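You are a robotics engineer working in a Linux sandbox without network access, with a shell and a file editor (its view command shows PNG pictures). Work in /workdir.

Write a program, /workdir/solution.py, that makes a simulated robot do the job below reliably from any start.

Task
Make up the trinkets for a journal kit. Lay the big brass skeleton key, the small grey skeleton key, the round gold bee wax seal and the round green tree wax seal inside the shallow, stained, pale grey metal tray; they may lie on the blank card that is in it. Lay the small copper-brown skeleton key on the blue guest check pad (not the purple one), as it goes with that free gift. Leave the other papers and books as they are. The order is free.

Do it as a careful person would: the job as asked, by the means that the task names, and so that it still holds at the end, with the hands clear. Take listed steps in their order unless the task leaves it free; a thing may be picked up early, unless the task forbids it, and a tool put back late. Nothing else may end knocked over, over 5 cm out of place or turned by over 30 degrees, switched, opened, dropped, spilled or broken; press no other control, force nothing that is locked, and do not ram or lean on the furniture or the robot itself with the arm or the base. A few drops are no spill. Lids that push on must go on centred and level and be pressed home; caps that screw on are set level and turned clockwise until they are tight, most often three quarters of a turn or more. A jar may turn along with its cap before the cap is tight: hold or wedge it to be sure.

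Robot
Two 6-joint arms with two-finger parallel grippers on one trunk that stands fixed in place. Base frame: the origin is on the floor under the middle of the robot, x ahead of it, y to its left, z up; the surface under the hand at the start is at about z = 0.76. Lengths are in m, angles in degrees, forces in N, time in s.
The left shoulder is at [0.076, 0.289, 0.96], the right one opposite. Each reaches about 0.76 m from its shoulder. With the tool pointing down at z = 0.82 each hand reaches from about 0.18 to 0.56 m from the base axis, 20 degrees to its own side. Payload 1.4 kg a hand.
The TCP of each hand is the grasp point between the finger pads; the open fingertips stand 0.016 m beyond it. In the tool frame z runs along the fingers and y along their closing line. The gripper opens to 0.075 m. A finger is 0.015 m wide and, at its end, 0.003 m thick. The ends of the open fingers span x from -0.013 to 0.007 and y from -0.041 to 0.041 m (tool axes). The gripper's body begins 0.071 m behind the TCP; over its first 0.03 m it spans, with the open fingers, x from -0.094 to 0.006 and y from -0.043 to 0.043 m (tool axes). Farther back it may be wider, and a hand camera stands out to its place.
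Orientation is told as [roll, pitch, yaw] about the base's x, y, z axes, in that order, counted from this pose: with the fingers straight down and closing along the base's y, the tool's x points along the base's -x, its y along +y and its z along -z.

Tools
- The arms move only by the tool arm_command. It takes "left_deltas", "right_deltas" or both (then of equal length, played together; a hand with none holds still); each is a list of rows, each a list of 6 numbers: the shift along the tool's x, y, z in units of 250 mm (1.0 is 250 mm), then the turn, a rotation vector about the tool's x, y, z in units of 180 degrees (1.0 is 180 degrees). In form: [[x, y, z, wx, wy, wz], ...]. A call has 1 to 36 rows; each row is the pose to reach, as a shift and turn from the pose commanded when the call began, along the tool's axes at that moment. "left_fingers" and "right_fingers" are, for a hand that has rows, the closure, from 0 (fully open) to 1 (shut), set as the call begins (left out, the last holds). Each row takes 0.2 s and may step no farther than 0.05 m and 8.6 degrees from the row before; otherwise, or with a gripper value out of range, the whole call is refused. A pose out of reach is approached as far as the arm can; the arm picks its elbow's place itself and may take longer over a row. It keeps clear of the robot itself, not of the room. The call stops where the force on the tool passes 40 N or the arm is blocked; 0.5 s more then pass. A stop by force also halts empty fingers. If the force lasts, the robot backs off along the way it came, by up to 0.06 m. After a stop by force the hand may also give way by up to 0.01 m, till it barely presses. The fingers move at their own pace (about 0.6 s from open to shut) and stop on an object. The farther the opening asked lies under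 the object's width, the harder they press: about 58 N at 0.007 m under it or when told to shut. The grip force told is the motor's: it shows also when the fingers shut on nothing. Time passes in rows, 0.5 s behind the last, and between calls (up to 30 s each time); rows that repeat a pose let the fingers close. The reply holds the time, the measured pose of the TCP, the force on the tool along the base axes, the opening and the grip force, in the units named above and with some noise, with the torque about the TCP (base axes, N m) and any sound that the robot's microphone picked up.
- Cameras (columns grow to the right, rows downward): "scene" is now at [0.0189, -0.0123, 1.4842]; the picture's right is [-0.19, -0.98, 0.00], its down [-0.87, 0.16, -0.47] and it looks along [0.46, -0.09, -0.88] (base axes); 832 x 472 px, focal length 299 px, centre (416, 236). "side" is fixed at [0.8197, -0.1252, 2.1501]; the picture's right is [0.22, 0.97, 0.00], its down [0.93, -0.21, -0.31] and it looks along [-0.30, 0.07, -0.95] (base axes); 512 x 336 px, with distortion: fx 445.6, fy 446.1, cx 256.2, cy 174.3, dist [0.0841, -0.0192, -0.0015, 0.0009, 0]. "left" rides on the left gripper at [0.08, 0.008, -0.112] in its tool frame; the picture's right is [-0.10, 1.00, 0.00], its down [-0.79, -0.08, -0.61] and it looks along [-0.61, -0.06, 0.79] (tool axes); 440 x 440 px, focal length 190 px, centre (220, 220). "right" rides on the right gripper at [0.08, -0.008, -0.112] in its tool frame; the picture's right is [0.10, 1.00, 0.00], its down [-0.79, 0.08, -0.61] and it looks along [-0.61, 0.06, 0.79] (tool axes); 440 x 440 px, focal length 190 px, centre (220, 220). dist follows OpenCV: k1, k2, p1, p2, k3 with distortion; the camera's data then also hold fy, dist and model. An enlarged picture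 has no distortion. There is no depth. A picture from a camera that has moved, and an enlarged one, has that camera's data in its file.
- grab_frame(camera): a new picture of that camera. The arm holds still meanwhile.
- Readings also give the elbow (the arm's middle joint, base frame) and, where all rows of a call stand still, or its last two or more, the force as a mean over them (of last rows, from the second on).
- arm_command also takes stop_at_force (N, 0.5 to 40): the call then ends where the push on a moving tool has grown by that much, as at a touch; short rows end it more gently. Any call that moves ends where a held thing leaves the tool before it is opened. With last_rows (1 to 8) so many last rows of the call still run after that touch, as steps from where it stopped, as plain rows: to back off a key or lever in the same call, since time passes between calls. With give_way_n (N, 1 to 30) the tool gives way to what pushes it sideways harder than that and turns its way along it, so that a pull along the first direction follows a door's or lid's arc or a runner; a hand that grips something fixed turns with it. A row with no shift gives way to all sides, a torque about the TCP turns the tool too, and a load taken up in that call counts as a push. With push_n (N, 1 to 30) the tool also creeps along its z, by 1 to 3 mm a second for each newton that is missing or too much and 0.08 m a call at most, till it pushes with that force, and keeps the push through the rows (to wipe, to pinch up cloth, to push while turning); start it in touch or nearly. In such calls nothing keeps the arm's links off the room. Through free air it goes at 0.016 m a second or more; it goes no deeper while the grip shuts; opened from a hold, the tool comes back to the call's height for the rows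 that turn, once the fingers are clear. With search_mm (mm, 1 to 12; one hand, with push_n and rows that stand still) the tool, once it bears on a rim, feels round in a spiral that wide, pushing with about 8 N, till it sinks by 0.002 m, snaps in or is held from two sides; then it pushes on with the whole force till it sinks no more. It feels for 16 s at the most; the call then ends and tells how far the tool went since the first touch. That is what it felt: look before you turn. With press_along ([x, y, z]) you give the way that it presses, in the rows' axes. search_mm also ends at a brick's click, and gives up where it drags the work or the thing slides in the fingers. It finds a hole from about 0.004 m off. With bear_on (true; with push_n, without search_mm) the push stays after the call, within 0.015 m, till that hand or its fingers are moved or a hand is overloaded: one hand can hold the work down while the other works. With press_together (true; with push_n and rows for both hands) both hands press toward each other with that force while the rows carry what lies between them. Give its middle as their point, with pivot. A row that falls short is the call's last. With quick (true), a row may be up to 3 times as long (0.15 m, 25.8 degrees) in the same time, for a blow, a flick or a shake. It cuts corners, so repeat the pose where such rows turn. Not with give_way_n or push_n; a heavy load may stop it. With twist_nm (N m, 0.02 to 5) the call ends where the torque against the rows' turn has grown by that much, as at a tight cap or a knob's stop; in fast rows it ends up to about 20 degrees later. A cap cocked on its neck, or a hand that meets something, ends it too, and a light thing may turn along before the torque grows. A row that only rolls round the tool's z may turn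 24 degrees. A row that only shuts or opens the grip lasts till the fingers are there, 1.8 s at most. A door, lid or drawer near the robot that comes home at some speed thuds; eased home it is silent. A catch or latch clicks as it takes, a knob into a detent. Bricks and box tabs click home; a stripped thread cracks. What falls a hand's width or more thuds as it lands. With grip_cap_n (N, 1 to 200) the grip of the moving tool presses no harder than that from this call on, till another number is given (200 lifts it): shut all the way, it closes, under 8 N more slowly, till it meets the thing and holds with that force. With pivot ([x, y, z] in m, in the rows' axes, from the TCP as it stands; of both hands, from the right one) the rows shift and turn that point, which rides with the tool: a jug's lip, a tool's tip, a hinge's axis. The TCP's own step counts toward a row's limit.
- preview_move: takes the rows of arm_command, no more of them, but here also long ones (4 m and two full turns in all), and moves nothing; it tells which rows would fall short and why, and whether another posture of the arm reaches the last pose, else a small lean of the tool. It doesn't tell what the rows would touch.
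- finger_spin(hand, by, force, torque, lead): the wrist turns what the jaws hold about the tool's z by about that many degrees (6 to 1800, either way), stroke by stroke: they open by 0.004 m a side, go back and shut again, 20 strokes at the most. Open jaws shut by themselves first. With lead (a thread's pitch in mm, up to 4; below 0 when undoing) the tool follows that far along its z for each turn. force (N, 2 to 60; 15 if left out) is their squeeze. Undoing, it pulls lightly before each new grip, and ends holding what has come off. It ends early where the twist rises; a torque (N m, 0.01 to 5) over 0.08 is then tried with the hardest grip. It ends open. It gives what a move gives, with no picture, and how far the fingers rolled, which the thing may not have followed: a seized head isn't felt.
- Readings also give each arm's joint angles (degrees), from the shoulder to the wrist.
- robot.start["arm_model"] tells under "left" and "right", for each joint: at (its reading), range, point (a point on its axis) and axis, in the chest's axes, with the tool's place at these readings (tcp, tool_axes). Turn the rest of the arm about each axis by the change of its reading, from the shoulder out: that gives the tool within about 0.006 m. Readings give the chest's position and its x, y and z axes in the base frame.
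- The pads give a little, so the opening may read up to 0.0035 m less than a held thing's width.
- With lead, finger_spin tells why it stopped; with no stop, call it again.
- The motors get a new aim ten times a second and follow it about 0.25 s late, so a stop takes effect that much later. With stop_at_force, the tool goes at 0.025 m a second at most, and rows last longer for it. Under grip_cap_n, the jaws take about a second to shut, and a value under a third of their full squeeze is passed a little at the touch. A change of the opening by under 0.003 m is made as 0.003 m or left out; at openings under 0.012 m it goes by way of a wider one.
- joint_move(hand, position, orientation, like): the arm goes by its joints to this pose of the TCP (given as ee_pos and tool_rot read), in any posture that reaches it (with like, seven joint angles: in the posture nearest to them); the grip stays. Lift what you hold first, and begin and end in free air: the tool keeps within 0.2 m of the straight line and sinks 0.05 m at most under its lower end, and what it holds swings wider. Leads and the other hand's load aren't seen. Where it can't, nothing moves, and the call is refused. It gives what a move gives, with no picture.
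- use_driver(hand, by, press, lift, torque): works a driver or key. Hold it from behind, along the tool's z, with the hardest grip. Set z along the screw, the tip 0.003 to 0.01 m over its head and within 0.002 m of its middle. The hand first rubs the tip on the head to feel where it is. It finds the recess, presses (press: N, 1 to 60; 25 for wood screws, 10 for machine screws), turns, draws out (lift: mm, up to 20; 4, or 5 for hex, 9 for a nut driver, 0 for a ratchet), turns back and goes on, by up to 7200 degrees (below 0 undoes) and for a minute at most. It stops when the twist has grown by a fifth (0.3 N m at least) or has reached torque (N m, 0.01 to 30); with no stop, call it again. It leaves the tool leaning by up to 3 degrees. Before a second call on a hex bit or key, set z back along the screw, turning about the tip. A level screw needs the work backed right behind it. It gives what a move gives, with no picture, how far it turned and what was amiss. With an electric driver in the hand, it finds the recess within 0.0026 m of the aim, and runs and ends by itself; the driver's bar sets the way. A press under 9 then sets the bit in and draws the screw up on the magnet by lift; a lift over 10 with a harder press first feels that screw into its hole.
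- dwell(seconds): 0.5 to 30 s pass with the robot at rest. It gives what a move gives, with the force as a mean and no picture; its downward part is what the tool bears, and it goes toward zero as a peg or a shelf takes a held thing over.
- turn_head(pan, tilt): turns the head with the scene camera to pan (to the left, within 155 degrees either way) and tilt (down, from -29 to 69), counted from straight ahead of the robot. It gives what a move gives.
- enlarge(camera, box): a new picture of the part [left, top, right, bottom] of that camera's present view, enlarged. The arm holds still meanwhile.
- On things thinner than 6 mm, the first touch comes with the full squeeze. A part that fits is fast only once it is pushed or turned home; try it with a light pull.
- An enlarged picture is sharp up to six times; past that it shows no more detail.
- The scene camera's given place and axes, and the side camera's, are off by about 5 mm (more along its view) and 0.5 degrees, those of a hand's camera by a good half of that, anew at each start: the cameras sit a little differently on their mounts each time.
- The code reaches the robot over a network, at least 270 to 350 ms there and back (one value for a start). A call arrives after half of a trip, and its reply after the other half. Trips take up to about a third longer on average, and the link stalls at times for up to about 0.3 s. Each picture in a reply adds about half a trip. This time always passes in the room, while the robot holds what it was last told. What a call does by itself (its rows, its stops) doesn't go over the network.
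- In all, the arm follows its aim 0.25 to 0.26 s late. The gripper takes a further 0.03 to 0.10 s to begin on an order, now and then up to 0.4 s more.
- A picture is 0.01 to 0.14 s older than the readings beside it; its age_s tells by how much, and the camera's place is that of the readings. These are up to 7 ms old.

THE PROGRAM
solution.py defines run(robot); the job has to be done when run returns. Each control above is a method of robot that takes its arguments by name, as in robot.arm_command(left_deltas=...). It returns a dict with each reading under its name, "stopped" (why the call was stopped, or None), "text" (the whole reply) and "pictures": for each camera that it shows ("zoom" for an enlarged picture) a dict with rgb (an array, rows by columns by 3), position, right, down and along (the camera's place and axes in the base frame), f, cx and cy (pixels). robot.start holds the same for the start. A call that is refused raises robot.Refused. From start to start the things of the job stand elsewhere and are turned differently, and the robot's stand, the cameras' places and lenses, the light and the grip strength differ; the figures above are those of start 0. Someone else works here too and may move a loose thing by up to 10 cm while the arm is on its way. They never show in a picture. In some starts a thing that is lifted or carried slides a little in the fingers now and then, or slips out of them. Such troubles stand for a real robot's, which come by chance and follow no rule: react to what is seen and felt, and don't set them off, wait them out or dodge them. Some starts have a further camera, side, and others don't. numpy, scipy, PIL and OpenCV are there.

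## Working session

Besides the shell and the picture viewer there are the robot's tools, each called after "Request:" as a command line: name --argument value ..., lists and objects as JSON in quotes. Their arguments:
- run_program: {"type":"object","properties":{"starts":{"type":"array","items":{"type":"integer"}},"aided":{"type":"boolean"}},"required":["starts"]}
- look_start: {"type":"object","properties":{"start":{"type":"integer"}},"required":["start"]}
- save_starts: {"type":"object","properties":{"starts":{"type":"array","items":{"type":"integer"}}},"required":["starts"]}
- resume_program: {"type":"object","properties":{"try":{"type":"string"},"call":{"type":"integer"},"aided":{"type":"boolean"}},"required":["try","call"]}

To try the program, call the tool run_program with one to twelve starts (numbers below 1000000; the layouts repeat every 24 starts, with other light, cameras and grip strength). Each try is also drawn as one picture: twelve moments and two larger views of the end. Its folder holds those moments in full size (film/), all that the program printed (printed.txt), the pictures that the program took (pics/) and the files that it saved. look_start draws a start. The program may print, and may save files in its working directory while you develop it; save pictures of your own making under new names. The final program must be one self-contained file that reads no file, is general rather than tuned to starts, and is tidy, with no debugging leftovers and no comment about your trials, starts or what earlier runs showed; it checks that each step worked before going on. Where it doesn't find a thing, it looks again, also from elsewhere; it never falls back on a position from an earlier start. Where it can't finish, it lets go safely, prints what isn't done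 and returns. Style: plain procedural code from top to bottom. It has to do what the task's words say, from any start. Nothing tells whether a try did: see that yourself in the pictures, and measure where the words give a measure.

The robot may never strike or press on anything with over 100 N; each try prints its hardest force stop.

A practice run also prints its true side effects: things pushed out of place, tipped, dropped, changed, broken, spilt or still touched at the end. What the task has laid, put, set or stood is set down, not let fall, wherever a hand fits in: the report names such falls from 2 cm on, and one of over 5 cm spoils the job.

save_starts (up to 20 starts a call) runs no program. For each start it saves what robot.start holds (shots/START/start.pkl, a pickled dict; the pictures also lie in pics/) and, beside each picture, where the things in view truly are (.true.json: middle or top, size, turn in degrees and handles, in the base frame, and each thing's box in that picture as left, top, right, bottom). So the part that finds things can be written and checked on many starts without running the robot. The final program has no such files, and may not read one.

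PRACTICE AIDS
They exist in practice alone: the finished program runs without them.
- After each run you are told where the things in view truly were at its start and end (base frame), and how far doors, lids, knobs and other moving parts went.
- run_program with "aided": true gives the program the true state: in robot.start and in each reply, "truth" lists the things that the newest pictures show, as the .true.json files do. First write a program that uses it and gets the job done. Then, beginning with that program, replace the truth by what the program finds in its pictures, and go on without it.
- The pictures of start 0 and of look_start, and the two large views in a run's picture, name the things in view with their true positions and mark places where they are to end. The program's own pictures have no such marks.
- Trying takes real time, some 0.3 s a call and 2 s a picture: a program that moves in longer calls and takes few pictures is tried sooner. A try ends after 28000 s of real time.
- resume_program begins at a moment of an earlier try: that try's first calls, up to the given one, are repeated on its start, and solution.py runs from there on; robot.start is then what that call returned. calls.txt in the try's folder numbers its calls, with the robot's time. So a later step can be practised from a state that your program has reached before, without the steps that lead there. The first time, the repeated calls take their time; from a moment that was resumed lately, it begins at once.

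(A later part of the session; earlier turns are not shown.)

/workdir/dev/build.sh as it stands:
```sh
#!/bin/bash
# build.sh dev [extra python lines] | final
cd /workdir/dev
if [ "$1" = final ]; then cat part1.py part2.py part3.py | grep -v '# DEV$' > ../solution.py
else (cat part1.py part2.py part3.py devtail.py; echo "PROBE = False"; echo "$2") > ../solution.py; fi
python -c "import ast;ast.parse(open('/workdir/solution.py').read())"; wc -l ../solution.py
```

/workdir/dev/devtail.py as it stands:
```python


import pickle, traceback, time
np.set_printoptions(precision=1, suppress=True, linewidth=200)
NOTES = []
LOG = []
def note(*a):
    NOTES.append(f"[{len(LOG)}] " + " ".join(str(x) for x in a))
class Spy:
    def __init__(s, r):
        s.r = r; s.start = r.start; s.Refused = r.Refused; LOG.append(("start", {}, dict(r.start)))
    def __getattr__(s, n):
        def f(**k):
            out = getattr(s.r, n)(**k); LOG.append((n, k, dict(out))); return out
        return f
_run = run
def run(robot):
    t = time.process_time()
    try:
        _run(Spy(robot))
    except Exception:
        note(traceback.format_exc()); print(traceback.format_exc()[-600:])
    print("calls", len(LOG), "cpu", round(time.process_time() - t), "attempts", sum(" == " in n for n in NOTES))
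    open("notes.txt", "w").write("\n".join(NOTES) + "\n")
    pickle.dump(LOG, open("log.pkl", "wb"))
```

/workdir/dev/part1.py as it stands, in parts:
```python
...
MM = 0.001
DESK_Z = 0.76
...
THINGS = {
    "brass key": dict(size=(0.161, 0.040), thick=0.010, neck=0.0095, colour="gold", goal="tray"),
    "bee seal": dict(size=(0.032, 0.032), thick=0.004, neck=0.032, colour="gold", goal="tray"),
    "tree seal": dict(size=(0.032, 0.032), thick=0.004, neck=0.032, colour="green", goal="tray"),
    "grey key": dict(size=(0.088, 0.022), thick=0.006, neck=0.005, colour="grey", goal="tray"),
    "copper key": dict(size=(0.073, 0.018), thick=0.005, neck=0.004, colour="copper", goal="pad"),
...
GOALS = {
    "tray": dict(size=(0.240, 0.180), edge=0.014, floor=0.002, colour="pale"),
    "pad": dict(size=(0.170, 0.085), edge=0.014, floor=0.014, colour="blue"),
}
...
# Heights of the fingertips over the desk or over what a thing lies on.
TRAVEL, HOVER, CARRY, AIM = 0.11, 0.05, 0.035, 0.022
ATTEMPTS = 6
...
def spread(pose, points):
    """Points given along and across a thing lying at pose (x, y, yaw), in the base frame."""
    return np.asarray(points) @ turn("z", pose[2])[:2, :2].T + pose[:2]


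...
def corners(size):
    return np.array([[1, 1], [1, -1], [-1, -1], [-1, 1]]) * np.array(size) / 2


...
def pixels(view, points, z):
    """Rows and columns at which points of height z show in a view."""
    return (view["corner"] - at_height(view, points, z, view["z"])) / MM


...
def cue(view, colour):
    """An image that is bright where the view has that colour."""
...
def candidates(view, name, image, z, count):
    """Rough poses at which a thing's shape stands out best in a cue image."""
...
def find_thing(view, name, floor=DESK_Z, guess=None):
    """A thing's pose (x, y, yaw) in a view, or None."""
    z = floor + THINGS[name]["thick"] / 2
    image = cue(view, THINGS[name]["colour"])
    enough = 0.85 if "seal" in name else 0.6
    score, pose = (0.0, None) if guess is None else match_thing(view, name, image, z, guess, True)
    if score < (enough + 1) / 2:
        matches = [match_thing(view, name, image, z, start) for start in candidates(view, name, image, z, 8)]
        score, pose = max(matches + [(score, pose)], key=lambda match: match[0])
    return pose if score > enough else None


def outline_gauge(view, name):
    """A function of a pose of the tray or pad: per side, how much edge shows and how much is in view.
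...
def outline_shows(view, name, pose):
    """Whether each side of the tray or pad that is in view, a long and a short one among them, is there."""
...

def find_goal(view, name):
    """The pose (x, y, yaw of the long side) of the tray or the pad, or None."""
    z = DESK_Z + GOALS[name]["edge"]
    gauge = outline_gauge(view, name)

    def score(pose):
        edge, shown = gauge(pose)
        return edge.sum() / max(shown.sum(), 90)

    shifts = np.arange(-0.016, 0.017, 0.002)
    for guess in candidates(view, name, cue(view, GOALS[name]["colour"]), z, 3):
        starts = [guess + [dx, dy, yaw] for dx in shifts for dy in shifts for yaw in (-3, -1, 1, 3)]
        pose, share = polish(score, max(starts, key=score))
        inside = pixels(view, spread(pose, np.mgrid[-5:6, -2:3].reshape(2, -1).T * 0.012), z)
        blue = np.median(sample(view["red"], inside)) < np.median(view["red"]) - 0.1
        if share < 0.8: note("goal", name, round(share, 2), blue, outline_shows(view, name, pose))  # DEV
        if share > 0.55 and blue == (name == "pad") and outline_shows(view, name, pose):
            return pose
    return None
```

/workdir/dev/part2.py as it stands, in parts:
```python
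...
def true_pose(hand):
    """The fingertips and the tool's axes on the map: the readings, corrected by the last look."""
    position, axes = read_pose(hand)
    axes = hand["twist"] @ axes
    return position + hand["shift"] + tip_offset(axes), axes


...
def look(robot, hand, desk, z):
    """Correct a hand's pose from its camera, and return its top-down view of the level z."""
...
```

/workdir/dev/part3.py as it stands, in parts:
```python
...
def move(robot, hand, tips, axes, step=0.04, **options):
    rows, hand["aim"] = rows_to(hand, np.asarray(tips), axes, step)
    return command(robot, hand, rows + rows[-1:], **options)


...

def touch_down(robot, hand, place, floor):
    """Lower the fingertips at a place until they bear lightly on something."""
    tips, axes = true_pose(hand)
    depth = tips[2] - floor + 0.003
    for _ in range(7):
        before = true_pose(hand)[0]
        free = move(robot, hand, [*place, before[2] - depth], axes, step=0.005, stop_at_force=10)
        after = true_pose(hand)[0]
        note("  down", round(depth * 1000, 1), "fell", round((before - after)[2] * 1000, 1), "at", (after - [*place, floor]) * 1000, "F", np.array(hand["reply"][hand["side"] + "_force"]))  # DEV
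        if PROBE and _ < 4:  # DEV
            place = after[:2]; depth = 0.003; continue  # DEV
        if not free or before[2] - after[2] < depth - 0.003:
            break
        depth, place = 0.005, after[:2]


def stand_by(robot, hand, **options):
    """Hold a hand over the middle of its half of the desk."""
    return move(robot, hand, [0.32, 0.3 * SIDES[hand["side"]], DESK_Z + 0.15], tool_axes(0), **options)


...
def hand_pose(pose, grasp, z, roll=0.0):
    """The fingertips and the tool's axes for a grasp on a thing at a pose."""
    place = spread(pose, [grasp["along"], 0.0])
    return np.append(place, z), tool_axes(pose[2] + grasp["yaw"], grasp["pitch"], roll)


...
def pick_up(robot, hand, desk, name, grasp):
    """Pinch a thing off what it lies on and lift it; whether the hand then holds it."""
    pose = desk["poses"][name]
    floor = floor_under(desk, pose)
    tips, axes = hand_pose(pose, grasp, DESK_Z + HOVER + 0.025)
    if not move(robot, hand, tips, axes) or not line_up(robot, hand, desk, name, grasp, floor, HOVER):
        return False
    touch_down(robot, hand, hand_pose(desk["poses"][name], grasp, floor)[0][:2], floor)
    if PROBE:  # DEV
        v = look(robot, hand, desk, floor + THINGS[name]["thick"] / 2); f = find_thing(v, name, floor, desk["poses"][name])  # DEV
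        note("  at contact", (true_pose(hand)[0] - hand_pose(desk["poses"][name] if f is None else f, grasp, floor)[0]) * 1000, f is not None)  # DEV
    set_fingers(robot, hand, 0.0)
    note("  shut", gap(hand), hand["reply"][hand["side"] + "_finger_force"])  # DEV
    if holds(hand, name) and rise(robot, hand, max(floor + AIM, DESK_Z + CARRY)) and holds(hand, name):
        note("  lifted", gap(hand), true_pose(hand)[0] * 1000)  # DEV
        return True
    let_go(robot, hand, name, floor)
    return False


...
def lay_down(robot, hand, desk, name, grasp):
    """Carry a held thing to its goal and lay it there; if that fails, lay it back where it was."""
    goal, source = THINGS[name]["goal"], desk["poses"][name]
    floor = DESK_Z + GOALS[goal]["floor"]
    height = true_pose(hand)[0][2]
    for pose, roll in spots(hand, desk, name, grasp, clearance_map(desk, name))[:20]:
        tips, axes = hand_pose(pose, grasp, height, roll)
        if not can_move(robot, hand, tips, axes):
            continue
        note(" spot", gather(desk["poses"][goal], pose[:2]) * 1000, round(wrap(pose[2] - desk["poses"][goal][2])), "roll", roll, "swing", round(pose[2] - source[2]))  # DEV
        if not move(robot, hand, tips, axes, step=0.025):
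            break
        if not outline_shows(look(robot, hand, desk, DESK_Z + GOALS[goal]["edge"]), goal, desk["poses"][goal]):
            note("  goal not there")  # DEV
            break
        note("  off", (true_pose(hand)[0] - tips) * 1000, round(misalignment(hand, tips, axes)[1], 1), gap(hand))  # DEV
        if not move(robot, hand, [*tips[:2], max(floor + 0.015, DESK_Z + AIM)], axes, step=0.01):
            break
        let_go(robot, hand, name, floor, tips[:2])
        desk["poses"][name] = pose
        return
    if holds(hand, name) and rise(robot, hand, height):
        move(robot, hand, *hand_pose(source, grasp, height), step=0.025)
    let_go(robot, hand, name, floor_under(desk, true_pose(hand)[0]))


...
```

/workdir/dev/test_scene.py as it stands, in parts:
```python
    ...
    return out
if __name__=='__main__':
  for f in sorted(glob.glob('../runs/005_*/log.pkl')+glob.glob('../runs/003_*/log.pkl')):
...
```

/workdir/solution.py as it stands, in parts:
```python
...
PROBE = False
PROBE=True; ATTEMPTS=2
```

View /tmp/a.png

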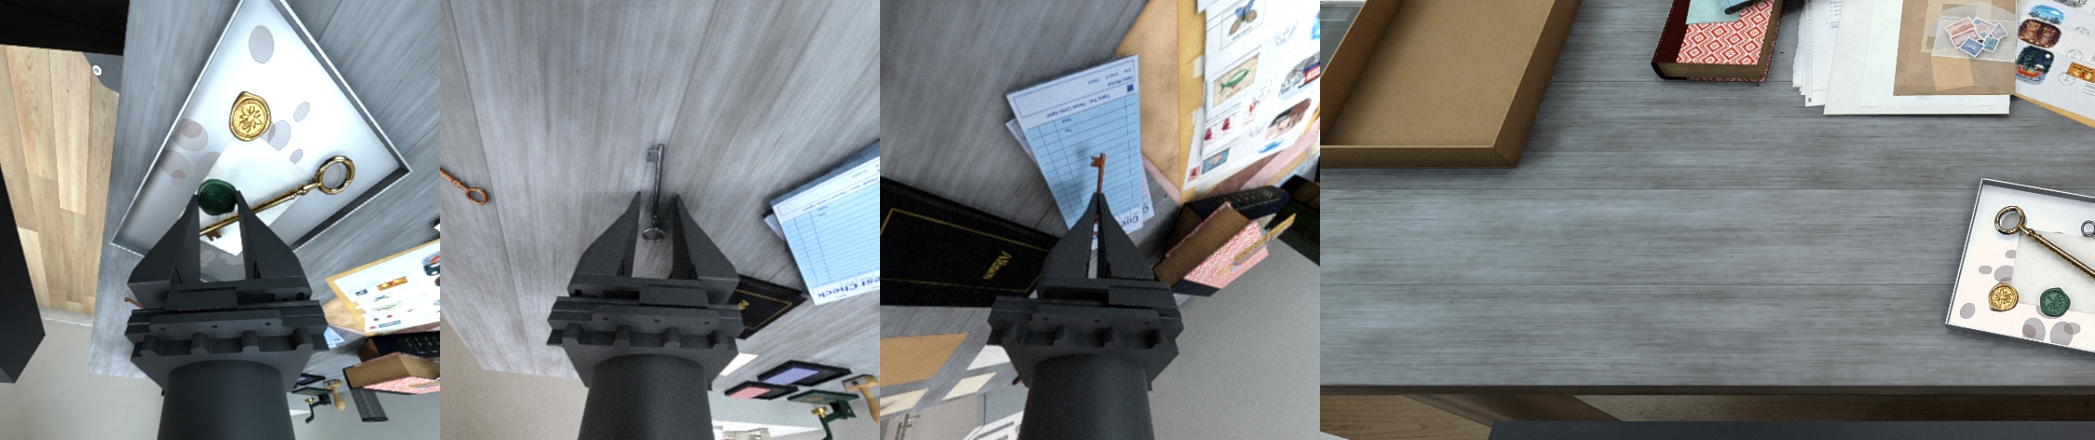

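```bash
cd /workdir/dev; python - <<'E'
s=open('part3.py').read()
old=s[s.index('def touch_down('):s.index('def stand_by(')]
new='''def touch_down(robot, hand, place, floor):
    """Lower the fingertips at a place until they bear lightly on something.

    They do once they stop following: at the floor, or for several steps above it.
    """
    tips, axes = true_pose(hand)
    move(robot, hand, [*place, floor - 0.003], axes, step=0.005, stop_at_force=10)
    lost = true_pose(hand)[0][2] - floor + 0.003
    pressed = 0.0
    for _ in range(10):
        tips, axes = true_pose(hand)
        note("  down lost", round(lost * 1000, 1), "at", (tips - [*place, floor]) * 1000, "F", np.array(hand["reply"][hand["side"] + "_force"]))  # DEV
        if lost > 0.002 and tips[2] < floor + 0.002 or pressed > (0.002 if tips[2] < floor + 0.005 else 0.007):
            return
        move(robot, hand, tips - [0, 0, 0.004], axes, step=0.005)
        lost = true_pose(hand)[0][2] - tips[2] + 0.004
        pressed = pressed + lost if lost > 0.002 else 0.0


'''
s=s.replace(old,new)
s=s.replace('''        if not outline_shows(look(robot, hand, desk, DESK_Z + GOALS[goal]["edge"]), goal, desk["poses"][goal]):
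            note("  goal not there")  # DEV
            break
''','''        shift = goal_shift(look(robot, hand, desk, DESK_Z + GOALS[goal]["edge"]), goal, desk["poses"][goal])
        if shift is None:
            note("  goal not there")  # DEV
            break
        if shift.any(): note("  GOAL SHIFT", shift * 1000)  # DEV
        tips = tips + shift
''')
s=s.replace('''    if PROBE:  # DEV
        v = look(robot, hand, desk, floor + THINGS[name]["thick"] / 2); f = find_thing(v, name, floor, desk["poses"][name])  # DEV
        note("  at contact", (true_pose(hand)[0] - hand_pose(desk["poses"][name] if f is None else f, grasp, floor)[0]) * 1000, f is not None)  # DEV
''','')
open('part3.py','w').write(s)
s=open('part1.py').read()
s=s.replace('''def find_goal(view, name):''','''def goal_shift(view, name, pose):
    """The least shift from a pose at which the tray or pad shows in a view; None if it isn't near."""
    shifts = np.mgrid[-2:3, -2:3, :1].reshape(3, -1).T * 0.006
    return next((s for s in sorted(shifts, key=np.linalg.norm) if outline_shows(view, name, pose + s)), None)


def find_goal(view, name):''')
s=s.replace("0.11, 0.05, 0.035, 0.022","0.11, 0.05, 0.033, 0.022")
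s=s.replace('''    return pose if score > enough else None''','''    SCORES.append((len(LOG), name, round(float(score), 2)))  # DEV
    return pose if score > enough else None''')
open('part1.py','w').write(s)
s=open('devtail.py').read()
s=s.replace('LOG = []','LOG = []\nSCORES = []').replace('''    open("notes.txt"''','''    note("low scores", [x for x in SCORES if x[2] < (0.9 if "seal" in x[1] else 0.74)])
    open("notes.txt"''')
open('devtail.py','w').write(s)
E
./build.sh dev
```

```text
918 ../solution.py
```

Request:
run_program --starts '[1,2,3,4,5,6]'

```text
start 1: the program ran to its end; ended at 238 s after 136 calls; force stops 0; side effects: none; picture: runs/007_start1/film.png
truly, at the start (base frame, m): brass skeleton key middle [0.417, 0.231, 0.765], turned -92.0 degrees; dyeing tray top [0.28, -0.039, 0.762], turned -160.0 degrees; bee wax seal middle [0.276, 0.14, 0.762], turned -98.0 degrees; tree wax seal middle [0.246, 0.184, 0.762], turned -58.0 degrees; small skeleton key middle [0.409, -0.249, 0.763], turned -125.0 degrees; small skeleton key middle [0.374, -0.365, 0.762], turned 50.0 degrees; guest check pad middle [0.58, -0.247, 0.771], turned -126.0 degrees; dyeing tray middle [0.28, -0.039, 0.767], turned -160.0 degrees; blank dyeing card middle [0.28, -0.039, 0.762], turned -157.0 degrees; black album cover middle [0.526, -0.381, 0.771], turned to -0.0 degrees (shut 0.0, open 178.0); black album middle [0.526, -0.384, 0.766], turned 88.0 degrees; top check of the blue pad middle [0.575, -0.244, 0.774], turned to -0.0 degrees (shut 0.0, open 170.0); top check of the purple pad middle [0.583, -0.243, 0.767], turned to -0.0 degrees (shut 0.0, open 170.0); guest check pad middle [0.588, -0.245, 0.764], turned -115.0 degrees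; manila tag card middle [0.574, 0.116, 0.767], turned -80.0 degrees; grey receipt card middle [0.574, 0.063, 0.768], turned -92.0 degrees
truly, at the end (base frame, m): brass skeleton key middle [0.293, -0.025, 0.768], turned -120.0 degrees; dyeing tray top [0.28, -0.039, 0.762], turned -160.0 degrees; bee wax seal middle [0.248, -0.002, 0.764], turned -98.0 degrees; tree wax seal middle [0.335, -0.042, 0.764], turned -57.0 degrees; small skeleton key middle [0.322, -0.091, 0.765], turned -154.0 degrees; small skeleton key middle [0.548, -0.225, 0.776], turned 112.0 degrees; guest check pad middle [0.577, -0.248, 0.771], turned -125.0 degrees
truly, parts that move: black album cover turns from 0 (shut) to 178 (open) degrees: -0 at the start, -0 to -0 on the way, -0 at the end; top check of the blue pad turns from 0 (shut) to 170 (open) degrees: -0 at the start, -0 to -0 on the way, -0 at the end; top check of the purple pad turns from 0 (shut) to 170 (open) degrees: -0 at the start, -0 to -0 on the way, -0 at the end; red diamond book cover turns from 0 (shut) to 178 (open) degrees: -0 at the start, -0 to -0 on the way, -0 at the end
Done: both seals and two keys lie in the tray, and the copper key lies on the blue pad.
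calls 137 cpu 41 attempts 5

start 2: the program ran to its end; ended at 271 s after 155 calls; force stops 0; side effects: none; picture: runs/007_start2/film.png
truly, at the start (base frame, m): brass skeleton key middle [0.481, 0.231, 0.765], turned -95.0 degrees; dyeing tray top [0.365, -0.026, 0.762], turned -152.0 degrees; bee wax seal middle [0.318, 0.254, 0.762], turned -178.0 degrees; tree wax seal middle [0.267, 0.249, 0.762], turned 67.0 degrees; small skeleton key middle [0.425, -0.239, 0.763], turned 106.0 degrees; small skeleton key middle [0.254, -0.232, 0.762], turned -137.0 degrees; guest check pad middle [0.63, -0.247, 0.771], turned -126.0 degrees; dyeing tray middle [0.365, -0.026, 0.767], turned -152.0 degrees; blank dyeing card middle [0.365, -0.026, 0.762], turned -149.0 degrees; sleigh envelope middle [0.604, -0.024, 0.765], turned -113.0 degrees; top check of the blue pad middle [0.625, -0.244, 0.774], turned to -0.0 degrees (shut 0.0, open 170.0); top check of the purple pad middle [0.633, -0.243, 0.767], turned to -0.0 degrees (shut 0.0, open 170.0); guest check pad middle [0.638, -0.245, 0.764], turned -115.0 degrees; teddy bear envelope middle [0.643, -0.032, 0.765], turned -113.0 degrees; black album cover middle [0.576, -0.381, 0.771], turned to -0.0 degrees (shut 0.0, open 178.0); black album middle [0.576, -0.384, 0.766], turned 88.0 degrees
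truly, at the end (base frame, m): brass skeleton key middle [0.383, -0.012, 0.768], turned -115.0 degrees; dyeing tray top [0.365, -0.026, 0.762], turned -152.0 degrees; bee wax seal middle [0.338, 0.008, 0.764], turned 170.0 degrees; tree wax seal middle [0.282, -0.027, 0.764], turned 98.0 degrees; small skeleton key middle [0.43, -0.034, 0.765], turned -122.0 degrees; small skeleton key middle [0.613, -0.237, 0.776], turned -65.0 degrees; guest check pad middle [0.629, -0.248, 0.771], turned -126.0 degrees
truly, parts that move: top check of the blue pad turns from 0 (shut) to 170 (open) degrees: -0 at the start, -0 to -0 on the way, -0 at the end; top check of the purple pad turns from 0 (shut) to 170 (open) degrees: -0 at the start, -0 to -0 on the way, -0 at the end; black album cover turns from 0 (shut) to 178 (open) degrees: -0 at the start, -0 to -0 on the way, -0 at the end; red diamond book cover turns from 0 (shut) to 178 (open) degrees: -0 at the start, -0 to -0 on the way, -0 at the end
Done: both seals and two keys lie in the tray, and the copper key lies on the blue pad.
calls 156 cpu 47 attempts 6

start 3: the program ran to its end; ended at 242 s after 141 calls; force stops 0; side effects: none; picture: runs/007_start3/film.png
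truly, at the start (base frame, m): brass skeleton key middle [0.457, 0.311, 0.765], turned -97.0 degrees; dyeing tray top [0.362, 0.098, 0.762], turned 3.0 degrees; bee wax seal middle [0.325, 0.238, 0.762], turned 120.0 degrees; tree wax seal middle [0.401, 0.442, 0.762], turned -127.0 degrees; small skeleton key middle [0.415, -0.141, 0.763], turned -104.0 degrees; small skeleton key middle [0.267, -0.225, 0.762], turned 37.0 degrees; guest check pad middle [0.63, -0.197, 0.771], turned -126.0 degrees; dyeing tray middle [0.362, 0.098, 0.767], turned 3.0 degrees; blank dyeing card middle [0.362, 0.098, 0.762], turned 6.0 degrees; sleigh envelope middle [0.604, 0.026, 0.765], turned -113.0 degrees; teddy bear envelope middle [0.643, 0.018, 0.765], turned -113.0 degrees; top check of the blue pad middle [0.625, -0.194, 0.774], turned to -0.0 degrees (shut 0.0, open 170.0); grey receipt card middle [0.624, 0.113, 0.768], turned -92.0 degrees; top check of the purple pad middle [0.633, -0.193, 0.767], turned to -0.0 degrees (shut 0.0, open 170.0); guest check pad middle [0.638, -0.195, 0.764], turned -115.0 degrees; manila tag card middle [0.624, 0.166, 0.767], turned -80.0 degrees
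truly, at the end (base frame, m): brass skeleton key middle [0.382, 0.114, 0.768], turned -147.0 degrees; dyeing tray top [0.362, 0.097, 0.762], turned 3.0 degrees; bee wax seal middle [0.284, 0.128, 0.764], turned 121.0 degrees; tree wax seal middle [0.429, 0.074, 0.764], turned -129.0 degrees; small skeleton key middle [0.375, 0.041, 0.765], turned -173.0 degrees; small skeleton key middle [0.608, -0.181, 0.776], turned 117.0 degrees; guest check pad middle [0.629, -0.198, 0.771], turned -126.0 degrees
truly, parts that move: top check of the blue pad turns from 0 (shut) to 170 (open) degrees: -0 at the start, -0 to -0 on the way, -0 at the end; top check of the purple pad turns from 0 (shut) to 170 (open) degrees: -0 at the start, -0 to -0 on the way, -0 at the end; black album cover turns from 0 (shut) to 178 (open) degrees: -0 at the start, -0 to -0 on the way, -0 at the end; red diamond book cover turns from 0 (shut) to 178 (open) degrees: -0 at the start, -0 to -0 on the way, -0 at the end
Done: both seals and two keys lie in the tray, and the copper key lies on the blue pad.
calls 142 cpu 49 attempts 5

start 4: the program ran to its end; ended at 342 s after 204 calls; force stops 0; side effects: none; picture: runs/007_start4/film.png
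truly, at the start (base frame, m): brass skeleton key middle [0.405, 0.4, 0.765], turned 155.0 degrees; dyeing tray top [0.323, 0.031, 0.762], turned -24.0 degrees; bee wax seal middle [0.292, 0.26, 0.762], turned -36.0 degrees; tree wax seal middle [0.355, 0.218, 0.762], turned -81.0 degrees; small skeleton key middle [0.279, -0.191, 0.763], turned 164.0 degrees; small skeleton key middle [0.297, -0.283, 0.762], turned 109.0 degrees; guest check pad middle [0.58, -0.197, 0.771], turned -126.0 degrees; dyeing tray middle [0.323, 0.031, 0.767], turned -24.0 degrees; blank dyeing card middle [0.323, 0.031, 0.762], turned -21.0 degrees; sleigh envelope middle [0.554, 0.026, 0.765], turned -113.0 degrees; top check of the blue pad middle [0.575, -0.194, 0.774], turned to -0.0 degrees (shut 0.0, open 170.0); top check of the purple pad middle [0.583, -0.193, 0.767], turned to -0.0 degrees (shut 0.0, open 170.0); guest check pad middle [0.588, -0.195, 0.764], turned -115.0 degrees; teddy bear envelope middle [0.593, 0.018, 0.765], turned -113.0 degrees; black album cover middle [0.526, -0.331, 0.771], turned to -0.0 degrees (shut 0.0, open 178.0); black album middle [0.526, -0.334, 0.766], turned 88.0 degrees
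truly, at the end (base frame, m): brass skeleton key middle [0.337, 0.073, 0.767], turned 156.0 degrees; dyeing tray top [0.321, 0.028, 0.762], turned -24.0 degrees; bee wax seal middle [0.237, 0.035, 0.764], turned -39.0 degrees; tree wax seal middle [0.311, 0.004, 0.764], turned -80.0 degrees; small skeleton key middle [0.36, -0.021, 0.765], turned -147.0 degrees; small skeleton key middle [0.558, -0.178, 0.776], turned 129.0 degrees; guest check pad middle [0.58, -0.197, 0.771], turned -126.0 degrees
truly, parts that move: top check of the blue pad turns from 0 (shut) to 170 (open) degrees: -0 at the start, -0 to -0 on the way, -0 at the end; top check of the purple pad turns from 0 (shut) to 170 (open) degrees: -0 at the start, -0 to -0 on the way, -0 at the end; black album cover turns from 0 (shut) to 178 (open) degrees: -0 at the start, -0 to -0 on the way, -0 at the end; red diamond book cover turns from 0 (shut) to 178 (open) degrees: -0 at the start, -0 to -0 on the way, -0 at the end
Done: both seals and two keys lie in the tray, and the copper key lies on the blue pad.
calls 205 cpu 61 attempts 7

start 5: the program ran to its end; ended at 251 s after 144 calls; force stops 0; side effects: none; picture: runs/007_start5/film.png
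truly, at the start (base frame, m): brass skeleton key middle [0.455, 0.2, 0.765], turned 102.0 degrees; dyeing tray top [0.382, -0.054, 0.762], turned -61.0 degrees; bee wax seal middle [0.277, 0.19, 0.762], turned -33.0 degrees; tree wax seal middle [0.376, 0.214, 0.762], turned 92.0 degrees; small skeleton key middle [0.453, -0.265, 0.763], turned 70.0 degrees; small skeleton key middle [0.308, -0.252, 0.762], turned 39.0 degrees; guest check pad middle [0.63, -0.247, 0.771], turned -126.0 degrees; dyeing tray middle [0.382, -0.054, 0.767], turned -61.0 degrees; blank dyeing card middle [0.382, -0.054, 0.762], turned -58.0 degrees; manila tag card middle [0.624, 0.116, 0.767], turned -80.0 degrees; grey receipt card middle [0.624, 0.063, 0.768], turned -92.0 degrees; sleigh envelope middle [0.604, -0.024, 0.765], turned -113.0 degrees; top check of the blue pad middle [0.625, -0.244, 0.774], turned to -0.0 degrees (shut 0.0, open 170.0); top check of the purple pad middle [0.633, -0.243, 0.767], turned to -0.0 degrees (shut 0.0, open 170.0); postage stamp middle [0.656, 0.091, 0.77], turned -125.0 degrees; guest check pad middle [0.638, -0.245, 0.764], turned -115.0 degrees
truly, at the end (base frame, m): brass skeleton key middle [0.382, -0.029, 0.768], turned 92.0 degrees; dyeing tray top [0.381, -0.053, 0.762], turned -61.0 degrees; bee wax seal middle [0.316, -0.008, 0.764], turned -36.0 degrees; tree wax seal middle [0.431, -0.056, 0.764], turned 132.0 degrees; small skeleton key middle [0.448, -0.112, 0.765], turned 29.0 degrees; small skeleton key middle [0.61, -0.233, 0.776], turned -49.0 degrees; guest check pad middle [0.624, -0.248, 0.771], turned -125.0 degrees
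truly, parts that move: top check of the blue pad turns from 0 (shut) to 170 (open) degrees: -0 at the start, -0 to -0 on the way, -0 at the end; top check of the purple pad turns from 0 (shut) to 170 (open) degrees: -0 at the start, -0 to -0 on the way, -0 at the end; red diamond book cover turns from 0 (shut) to 178 (open) degrees: -0 at the start, -0 to -0 on the way, -0 at the end; black album cover turns from 0 (shut) to 178 (open) degrees: -0 at the start, -0 to -0 on the way, -0 at the end
Done: both seals and two keys lie in the tray, and the copper key lies on the blue pad.
calls 145 cpu 60 attempts 5

start 6: the program ran to its end; ended at 320 s after 183 calls; force stops 0; side effects: none; picture: runs/007_start6/film.png
truly, at the start (base frame, m): brass skeleton key middle [0.463, 0.266, 0.765], turned 109.0 degrees; dyeing tray top [0.329, -0.09, 0.762], turned -21.0 degrees; bee wax seal middle [0.421, 0.143, 0.762], turned -38.0 degrees; tree wax seal middle [0.318, 0.288, 0.762], turned 171.0 degrees; small skeleton key middle [0.439, -0.354, 0.763], turned -130.0 degrees; small skeleton key middle [0.297, -0.269, 0.762], turned -41.0 degrees; guest check pad middle [0.63, -0.297, 0.771], turned -126.0 degrees; dyeing tray middle [0.329, -0.09, 0.767], turned -21.0 degrees; blank dyeing card middle [0.329, -0.09, 0.762], turned -18.0 degrees; sleigh envelope middle [0.604, -0.074, 0.765], turned -113.0 degrees; top check of the blue pad middle [0.625, -0.294, 0.774], turned to -0.0 degrees (shut 0.0, open 170.0); top check of the purple pad middle [0.633, -0.293, 0.767], turned to -0.0 degrees (shut 0.0, open 170.0); guest check pad middle [0.638, -0.295, 0.764], turned -115.0 degrees; teddy bear envelope middle [0.643, -0.082, 0.765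], turned -113.0 degrees; black album cover middle [0.576, -0.431, 0.771], turned to -0.0 degrees (shut 0.0, open 178.0); black album middle [0.576, -0.434, 0.766], turned 88.0 degrees
truly, at the end (base frame, m): brass skeleton key middle [0.346, -0.062, 0.768], turned 150.0 degrees; dyeing tray top [0.329, -0.09, 0.762], turned -21.0 degrees; bee wax seal middle [0.289, -0.1, 0.764], turned -38.0 degrees; tree wax seal middle [0.35, -0.138, 0.764], turned -169.0 degrees; small skeleton key middle [0.247, -0.091, 0.765], turned -100.0 degrees; small skeleton key middle [0.615, -0.283, 0.776], turned -50.0 degrees; guest check pad middle [0.629, -0.297, 0.771], turned -126.0 degrees
truly, parts that move: top check of the blue pad turns from 0 (shut) to 170 (open) degrees: -0 at the start, -0 to -0 on the way, -0 at the end; top check of the purple pad turns from 0 (shut) to 170 (open) degrees: -0 at the start, -0 to -0 on the way, -0 at the end; black album cover turns from 0 (shut) to 178 (open) degrees: -0 at the start, -0 to -0 on the way, -0 at the end; red diamond book cover turns from 0 (shut) to 178 (open) degrees: -0 at the start, -0 to -0 on the way, -0 at the end
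Done: both seals and two keys lie in the tray, and the copper key lies on the blue pad.
calls 184 cpu 59 attempts 6
```

```bash
cd /workdir; cat > dev/odd.sh <<'E'
#!/bin/bash
# unusual lines of the notes
for d in "$@"; do echo "--- $d"; grep -E "STOPPED|FAILED|moved|not seen|not there|SHIFT|preview|aim reset|goal |missing \['|low scores|Traceback|Error" $d/notes.txt | cut -c1-230; grep -E "==" $d/notes.txt | awk '{printf "%s%s ",$3,$5}'; echo; done
E
chmod +x dev/odd.sh; dev/odd.sh runs/007_*; ls runs/007_start1; head -c 600 runs/007_start1/calls.txt; echo; cat runs/007_start1/printed.txt
```

```text
--- runs/007_start1
[36] goal tray 0.46 False False
[61] goal tray 0.45 False False
[86] goal tray 0.46 False False
[100]   GOAL SHIFT [-6.  0.  0.]
[111] goal tray 0.46 False False
[137] goal tray 0.46 False False
[137] goal tray 0.25 False False
[137] low scores [(18, 'brass key', 0.7), (91, 'grey key', 0.72), (93, 'grey key', 0.72)]
brass0 bee0 tree0 grey0 copper0 
--- runs/007_start2
[18]   moved [16.  81.5 -0.3]
[156] low scores [(108, 'grey key', 0.69)]
brass0 brass1 bee0 tree0 grey0 copper0 
--- runs/007_start3
[52]   STOPPED stopped in row 7 (left hand): the force on the tool changed by as much as was asked; the commanded pose now lies on the row's line, as far along as the tool got
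[99]   GOAL SHIFT [12.  0.  0.]
[101]   STOPPED stopped in row 3 (right hand): the force on the tool changed by as much as was asked; the commanded pose now lies on the row's line, as far along as the tool got
[133]   STOPPED stopped in row 5 (right hand): the force on the tool changed by as much as was asked; the commanded pose now lies on the row's line, as far along as the tool got
[142] low scores [(116, 'grey key', 0.65), (142, 'grey key', 0.65)]
brass0 bee0 tree0 grey0 copper0 
--- runs/007_start4
[26]   GOAL SHIFT [ 6. -6.  0.]
[64] goal tray 0.78 False True
[78]   goal not there
[92] goal tray 0.78 False True
[108]   goal not there
[122] goal tray 0.78 False True
[139]   GOAL SHIFT [ 12. -12.   0.]
[150] goal tray 0.78 False True
[176] goal tray 0.78 False True
[193]   STOPPED stopped in row 3 (right hand): the force on the tool changed by as much as was asked; the commanded pose now lies on the row's line, as far along as the tool got
[205] goal tray 0.78 False True
[205] low scores []
brass0 bee0 tree0 tree1 tree2 grey0 copper0 
--- runs/007_start5
[54]   STOPPED stopped in row 6 (left hand): the force on the tool changed by as much as was asked; the commanded pose now lies on the row's line, as far along as the tool got
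[82]   STOPPED stopped in row 6 (left hand): the force on the tool changed by as much as was asked; the commanded pose now lies on the row's line, as far along as the tool got
[145] low scores [(97, 'grey key', 0.62), (99, 'grey key', 0.65), (101, 'grey key', 0.66)]
brass0 bee0 tree0 grey0 copper0 
--- runs/007_start6
[25]   goal not there
[57]   GOAL SHIFT [ 6. -6.  0.]
[87]   STOPPED stopped in row 3 (left hand): the force on the tool changed by as much as was asked; the commanded pose now lies on the row's line, as far along as the tool got
[147]   look FAILED
[184] low scores []
brass0 brass1 bee0 tree0 grey0 copper0 
calls.txt
film
film.png
log.pkl
notes.txt
pics
printed.txt
solution.py
1 2.3 s arm_command
2 2.6 s enlarge
3 5.8 s arm_command
4 7.2 s arm_command
5 7.6 s enlarge
6 10.7 s arm_command
7 12.3 s turn_head
8 12.6 s grab_frame
9 13.1 s enlarge
10 13.6 s enlarge
11 27.9 s arm_command
12 28.2 s preview_move
13 32.1 s arm_command
14 33.4 s arm_command
15 33.7 s grab_frame
16 35.7 s arm_command
17 36.0 s grab_frame
18 39.4 s arm_command
19 40.6 s arm_command
20 42.3 s arm_command
21 43.6 s arm_command
22 44.6 s preview_move
23 48.0 s arm_command
24 48.4 s grab_frame
25 50.5 s arm_command
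26 52.8 s arm_command
27 54.0 s arm_command
28 55.9 s arm_command
29 57.4 s arm_comm
Done: both seals and two keys lie in the tray, and the copper key lies on the blue pad.
calls 137 cpu 41 attempts 5
```

```bash
cd /workdir; grep -E "down|shut|lifted|spot|==" runs/007_start5/notes.txt | cut -c1-120; cat runs/007_*/notes.txt | grep -E "look " | sed 's/.*look [-0-9.]* (\([0-9]*\),.*/\1/' | sort -n | head -8 | xargs;  cat runs/007_*/notes.txt | grep shut | awk '{print $3}' | sort -n | xargs
```

```text
[11] == brass key 0 [462.7 199.4 101.1]
[19]   down lost 5.2 at [ 0.8 -0.1  2.2] F [-1.   0.9  4.5]
[20]   down lost 3.8 at [0.9 0.  2. ] F [0.  0.2 6.1]
[21]   shut 0.0072 59.4
[23]   lifted 0.0072 [463.6 195.1 796.7]
[24]  spot [ 18. -12.] -26 roll 0 swing -10
[28]   down lost 5.5 at [ 1.3 -1.   2.5] F [ 1.3 -0.6  2.7]
[29]   down lost 3.1 at [ 1.5 -1.1  1.6] F [ 1.3 -1.4  4. ]
[38] == bee seal 0 [283.7 192.3   0. ]
[46]   down lost 4.7 at [ 1.9 -0.7  1.7] F [-1.6  0.6  8. ]
[47]   shut 0.0302 58.3
[49]   lifted 0.0302 [286.4 192.5 796.2]
[50]  spot [72. 36.] -118 roll 0 swing 0
[54]   down lost 5.8 at [ 3.9 -2.1  2.8] F [0.2 0.5 0.7]
[55]   down lost 3.7 at [ 3.8 -2.3  2.5] F [-1.5  2.2  1.2]
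[64] == tree seal 0 [383.5 215.8   0. ]
[74]   down lost 4.7 at [ 1.7 -0.5  1.7] F [ 0.1 -0.8  3.7]
[75]   shut 0.0304 59.2
[77]   lifted 0.0304 [387.4 215.3 798.1]
[78]  spot [-24. -42.] -78 roll -8 swing 40
[82]   down lost 7.7 at [ 3.6 -2.3  4.7] F [ 0.6  0.6 -0.1]
[83]   down lost 3.8 at [ 3.7 -2.3  4.5] F [ 3.5 -3.4  1.6]
[92] == grey key 0 [ 453.4 -264.2   70.8]
[102]   down lost 4.0 at [ 0.2 -1.3  1. ] F [ 0.3 -0.6  2.4]
[103]   shut 0.0034 59.0
[105]   lifted 0.0034 [ 452.  -269.3  796.8]
[106]  spot [-84. -24.] -90 roll 0 swing -40
[110]   down lost 4.3 at [0.5 0.2 1.3] F [-1.2  0.2  3.4]
[119] == copper key 0 [ 310.  -250.9   39.5]
[127]   down lost 3.6 at [1.2 0.6 0.6] F [-0.8 -0.2  6.4]
[128]   shut 0.0023 59.1
[130]   lifted 0.0023 [ 310.1 -250.6  796. ]
[131]  spot [23.  -0.5] 166 roll 24 swing -90
[135]   down lost 5.7 at [ 2.4 -1.1  2.7] F [ 3.9 -0.2  2.7]
[136]   down lost 3.6 at [ 2.5 -0.5  2.3] F [ 2.4 -0.1  3.8]
[147] look FAILED 33 52 53 53 54 56 57
0.0023 0.0023 0.0024 0.0025 0.0025 0.0025 0.0032 0.0032 0.0034 0.0034 0.0034 0.0034 0.0072 0.0072 0.0073 0.0073 0.0073 0.0074 0.0074 0.03 0.0302 0.0302 0.0302 0.0302 0.0302 0.0304 0.0304 0.0304 0.0304 0.0307 0.0311 0.0317 0.0319
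```

```bash
cd /workdir/dev; cat > replay.py <<'E'
"""Replay a run's log through its own solution.py and keep the inputs of the vision steps."""
import sys,pickle,os,numpy as np
def small(v): return {k:(np.float16(x) if k in('light','red','yellow') else x) for k,x in v.items()}
def big(v): return {k:(np.float32(x) if k in('light','red','yellow') else x) for k,x in v.items()}
def replay(run):
    L=pickle.load(open(f'{run}/log.pkl','rb')); G={}; exec(open(f'{run}/solution.py').read(),G); out=[]; ids={}
    class R:
        start=L[0][2]; Refused=RuntimeError; i=0
        def __getattr__(s,n):
            def f(**k):
                R.i+=1; assert L[R.i][0]==n,(R.i,n,L[R.i][0]); return L[R.i][2]
            return f
    def hook(n):
        g=G[n]
        def f(view,*a,**k):
            import copy; aa=copy.deepcopy((a,k)); r=g(view,*a,**k)
            if ids.get('v') is not view: ids['v']=view; ids['s']=small(view)
            out.append(dict(fn=n,i=R.i+1,view=ids['s'],a=aa[0],k=aa[1],r=copy.deepcopy(r))); return r
        G[n]=f
    for n in('find_goal','find_thing','goal_shift'):
        if n in G: hook(n)
    try: G['_run'](G['Spy'](R()))
    except AssertionError as e: print('diverged',e)
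    os.makedirs('/tmp/rp',exist_ok=True); pickle.dump(out,open(f'/tmp/rp/{os.path.basename(run)}.pkl','wb'))
if __name__=='__main__':
    for r in sys.argv[1:]: replay(r.rstrip('/'))
E
df -h /tmp /workdir | cat; du -sh ../runs; (python replay.py ../runs/007_start{1,2,3} & python replay.py ../runs/007_start{4,5,6}; wait); ls -la /tmp/rp
```

```text
Filesystem      Size  Used Avail Use% Mounted on
/dev/vda        252G  2.4G   79G   3% /
/dev/vda        252G  2.4G   79G   3% /
819M	../runs
Done: both seals and two keys lie in the tray, and the copper key lies on the blue pad.
Done: both seals and two keys lie in the tray, and the copper key lies on the blue pad.
Done: both seals and two keys lie in the tray, and the copper key lies on the blue pad.
Done: both seals and two keys lie in the tray, and the copper key lies on the blue pad.
Done: both seals and two keys lie in the tray, and the copper key lies on the blue pad.
Done: both seals and two keys lie in the tray, and the copper key lies on the blue pad.
total 378576
drwxr-xr-x 2 agent agent     4096 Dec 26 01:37 .
drwxrwxrwt 5 root  root      4096 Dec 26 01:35 ..
-rw-r--r-- 1 agent agent 55299634 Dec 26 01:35 007_start1.pkl
-rw-r--r-- 1 agent agent 66549756 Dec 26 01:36 007_start2.pkl
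-rw-r--r-- 1 agent agent 56655308 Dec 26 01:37 007_start3.pkl
-rw-r--r-- 1 agent agent 77799720 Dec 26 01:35 007_start4.pkl
-rw-r--r-- 1 agent agent 58010982 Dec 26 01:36 007_start5.pkl
-rw-r--r-- 1 agent agent 73328047 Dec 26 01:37 007_start6.pkl
```

```bash
cd /workdir/dev; cat > lib.py <<'E'
import sys,pickle,time,glob
exec(open('/workdir/dev/part1.py').read()+open('/workdir/dev/part2.py').read()+open('/workdir/dev/part3.py').read())
from replay import big
np.set_printoptions(precision=2,suppress=True,linewidth=250)
note=lambda *a:None
SCORES=[];LOG=[]
def load(n): return pickle.load(open(f'/tmp/rp/{n}.pkl','rb'))
def rgb_of(v):
    l,r,y=(np.float32(v[k]) for k in('light','red','yellow'))
    b=l-2*y/3; g=l+y/3-r/2; rr=l+y/3+r/2
    return np.uint8(np.clip(np.exp(np.dstack([b,g,rr]))-10,0,255))*v['seen'][...,None]
def crop(v,im,xy,z,h):
    p=pixels(v,xy,z); return cv2.getRectSubPix(im,(2*h,2*h),(float(p[1]),float(p[0])))
def box(v,im,pose,size,z,c=(0,0,255)):
    for q in pixels(v,spread(pose,corners(size)),z): cv2.circle(im,(int(q[1]+.5),int(q[0]+.5)),3,c,1)
def sheet(ims,n,f='/tmp/a.png'):
    ims=ims+[ims[0]*0]*(-len(ims)%n); cv2.imwrite(f,np.vstack([np.hstack(ims[i:i+n]) for i in range(0,len(ims),n)]))
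E
cat > /tmp/t6.py <<'E'
from lib import *
ims=[]
for s,idx in((1,(36,100)),(3,(99,)),(4,(26,64,78,139)),(6,(25,57,147))):
    for e in load(f'007_start{s}'):
        if e['i'] in idx and (e['fn']=='goal_shift' or e['fn']=='find_goal' and e['a'][0]=='tray'):
            v=big(e['view']);im=rgb_of(v).copy();n=e['a'][0];p=e['r'] if e['fn']=='find_goal' else e['a'][1]
            box(v,im,p,GOALS[n]['size'],0.774)
            if e['fn']=='find_goal':
                for g in candidates(v,n,cue(v,'pale'),0.774,2): box(v,im,g,GOALS[n]['size'],0.774,(255,0,0))
            else:
                G=outline_gauge(v,n); ed,sh=np.stack([G(p,g,True) for g in np.arange(-9,10,1)*MM],axis=1); print(s,e['i'],sh.min(0));print((ed/np.maximum(sh,1)).T)
            im=crop(v,im,p[:2],0.774,180);cv2.putText(im,f"{s}:{e['i']}",(5,15),0,0.5,(0,255,255));ims.append(im)
sheet(ims,5)
E
PYTHONPATH=. python /tmp/t6.py
```

```text
Traceback (most recent call last):
  File "/tmp/t6.py", line 1, in <module>
    from lib import *
  File "/workdir/dev/lib.py", line 2, in <module>
    exec(open('/workdir/dev/part1.py').read()+open('/workdir/dev/part2.py').read()+open('/workdir/dev/part3.py').read())
    ~~~~^^^^^^^^^^^^^^^^^^^^^^^^^^^^^^^^^^^^^^^^^^^^^^^^^^^^^^^^^^^^^^^^^^^^^^^^^^^^^^^^^^^^^^^^^^^^^^^^^^^^^^^^^^^^^^^^
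  File "<string>", line 11, in <module>
ModuleNotFoundError: No module named 'cv2'
```

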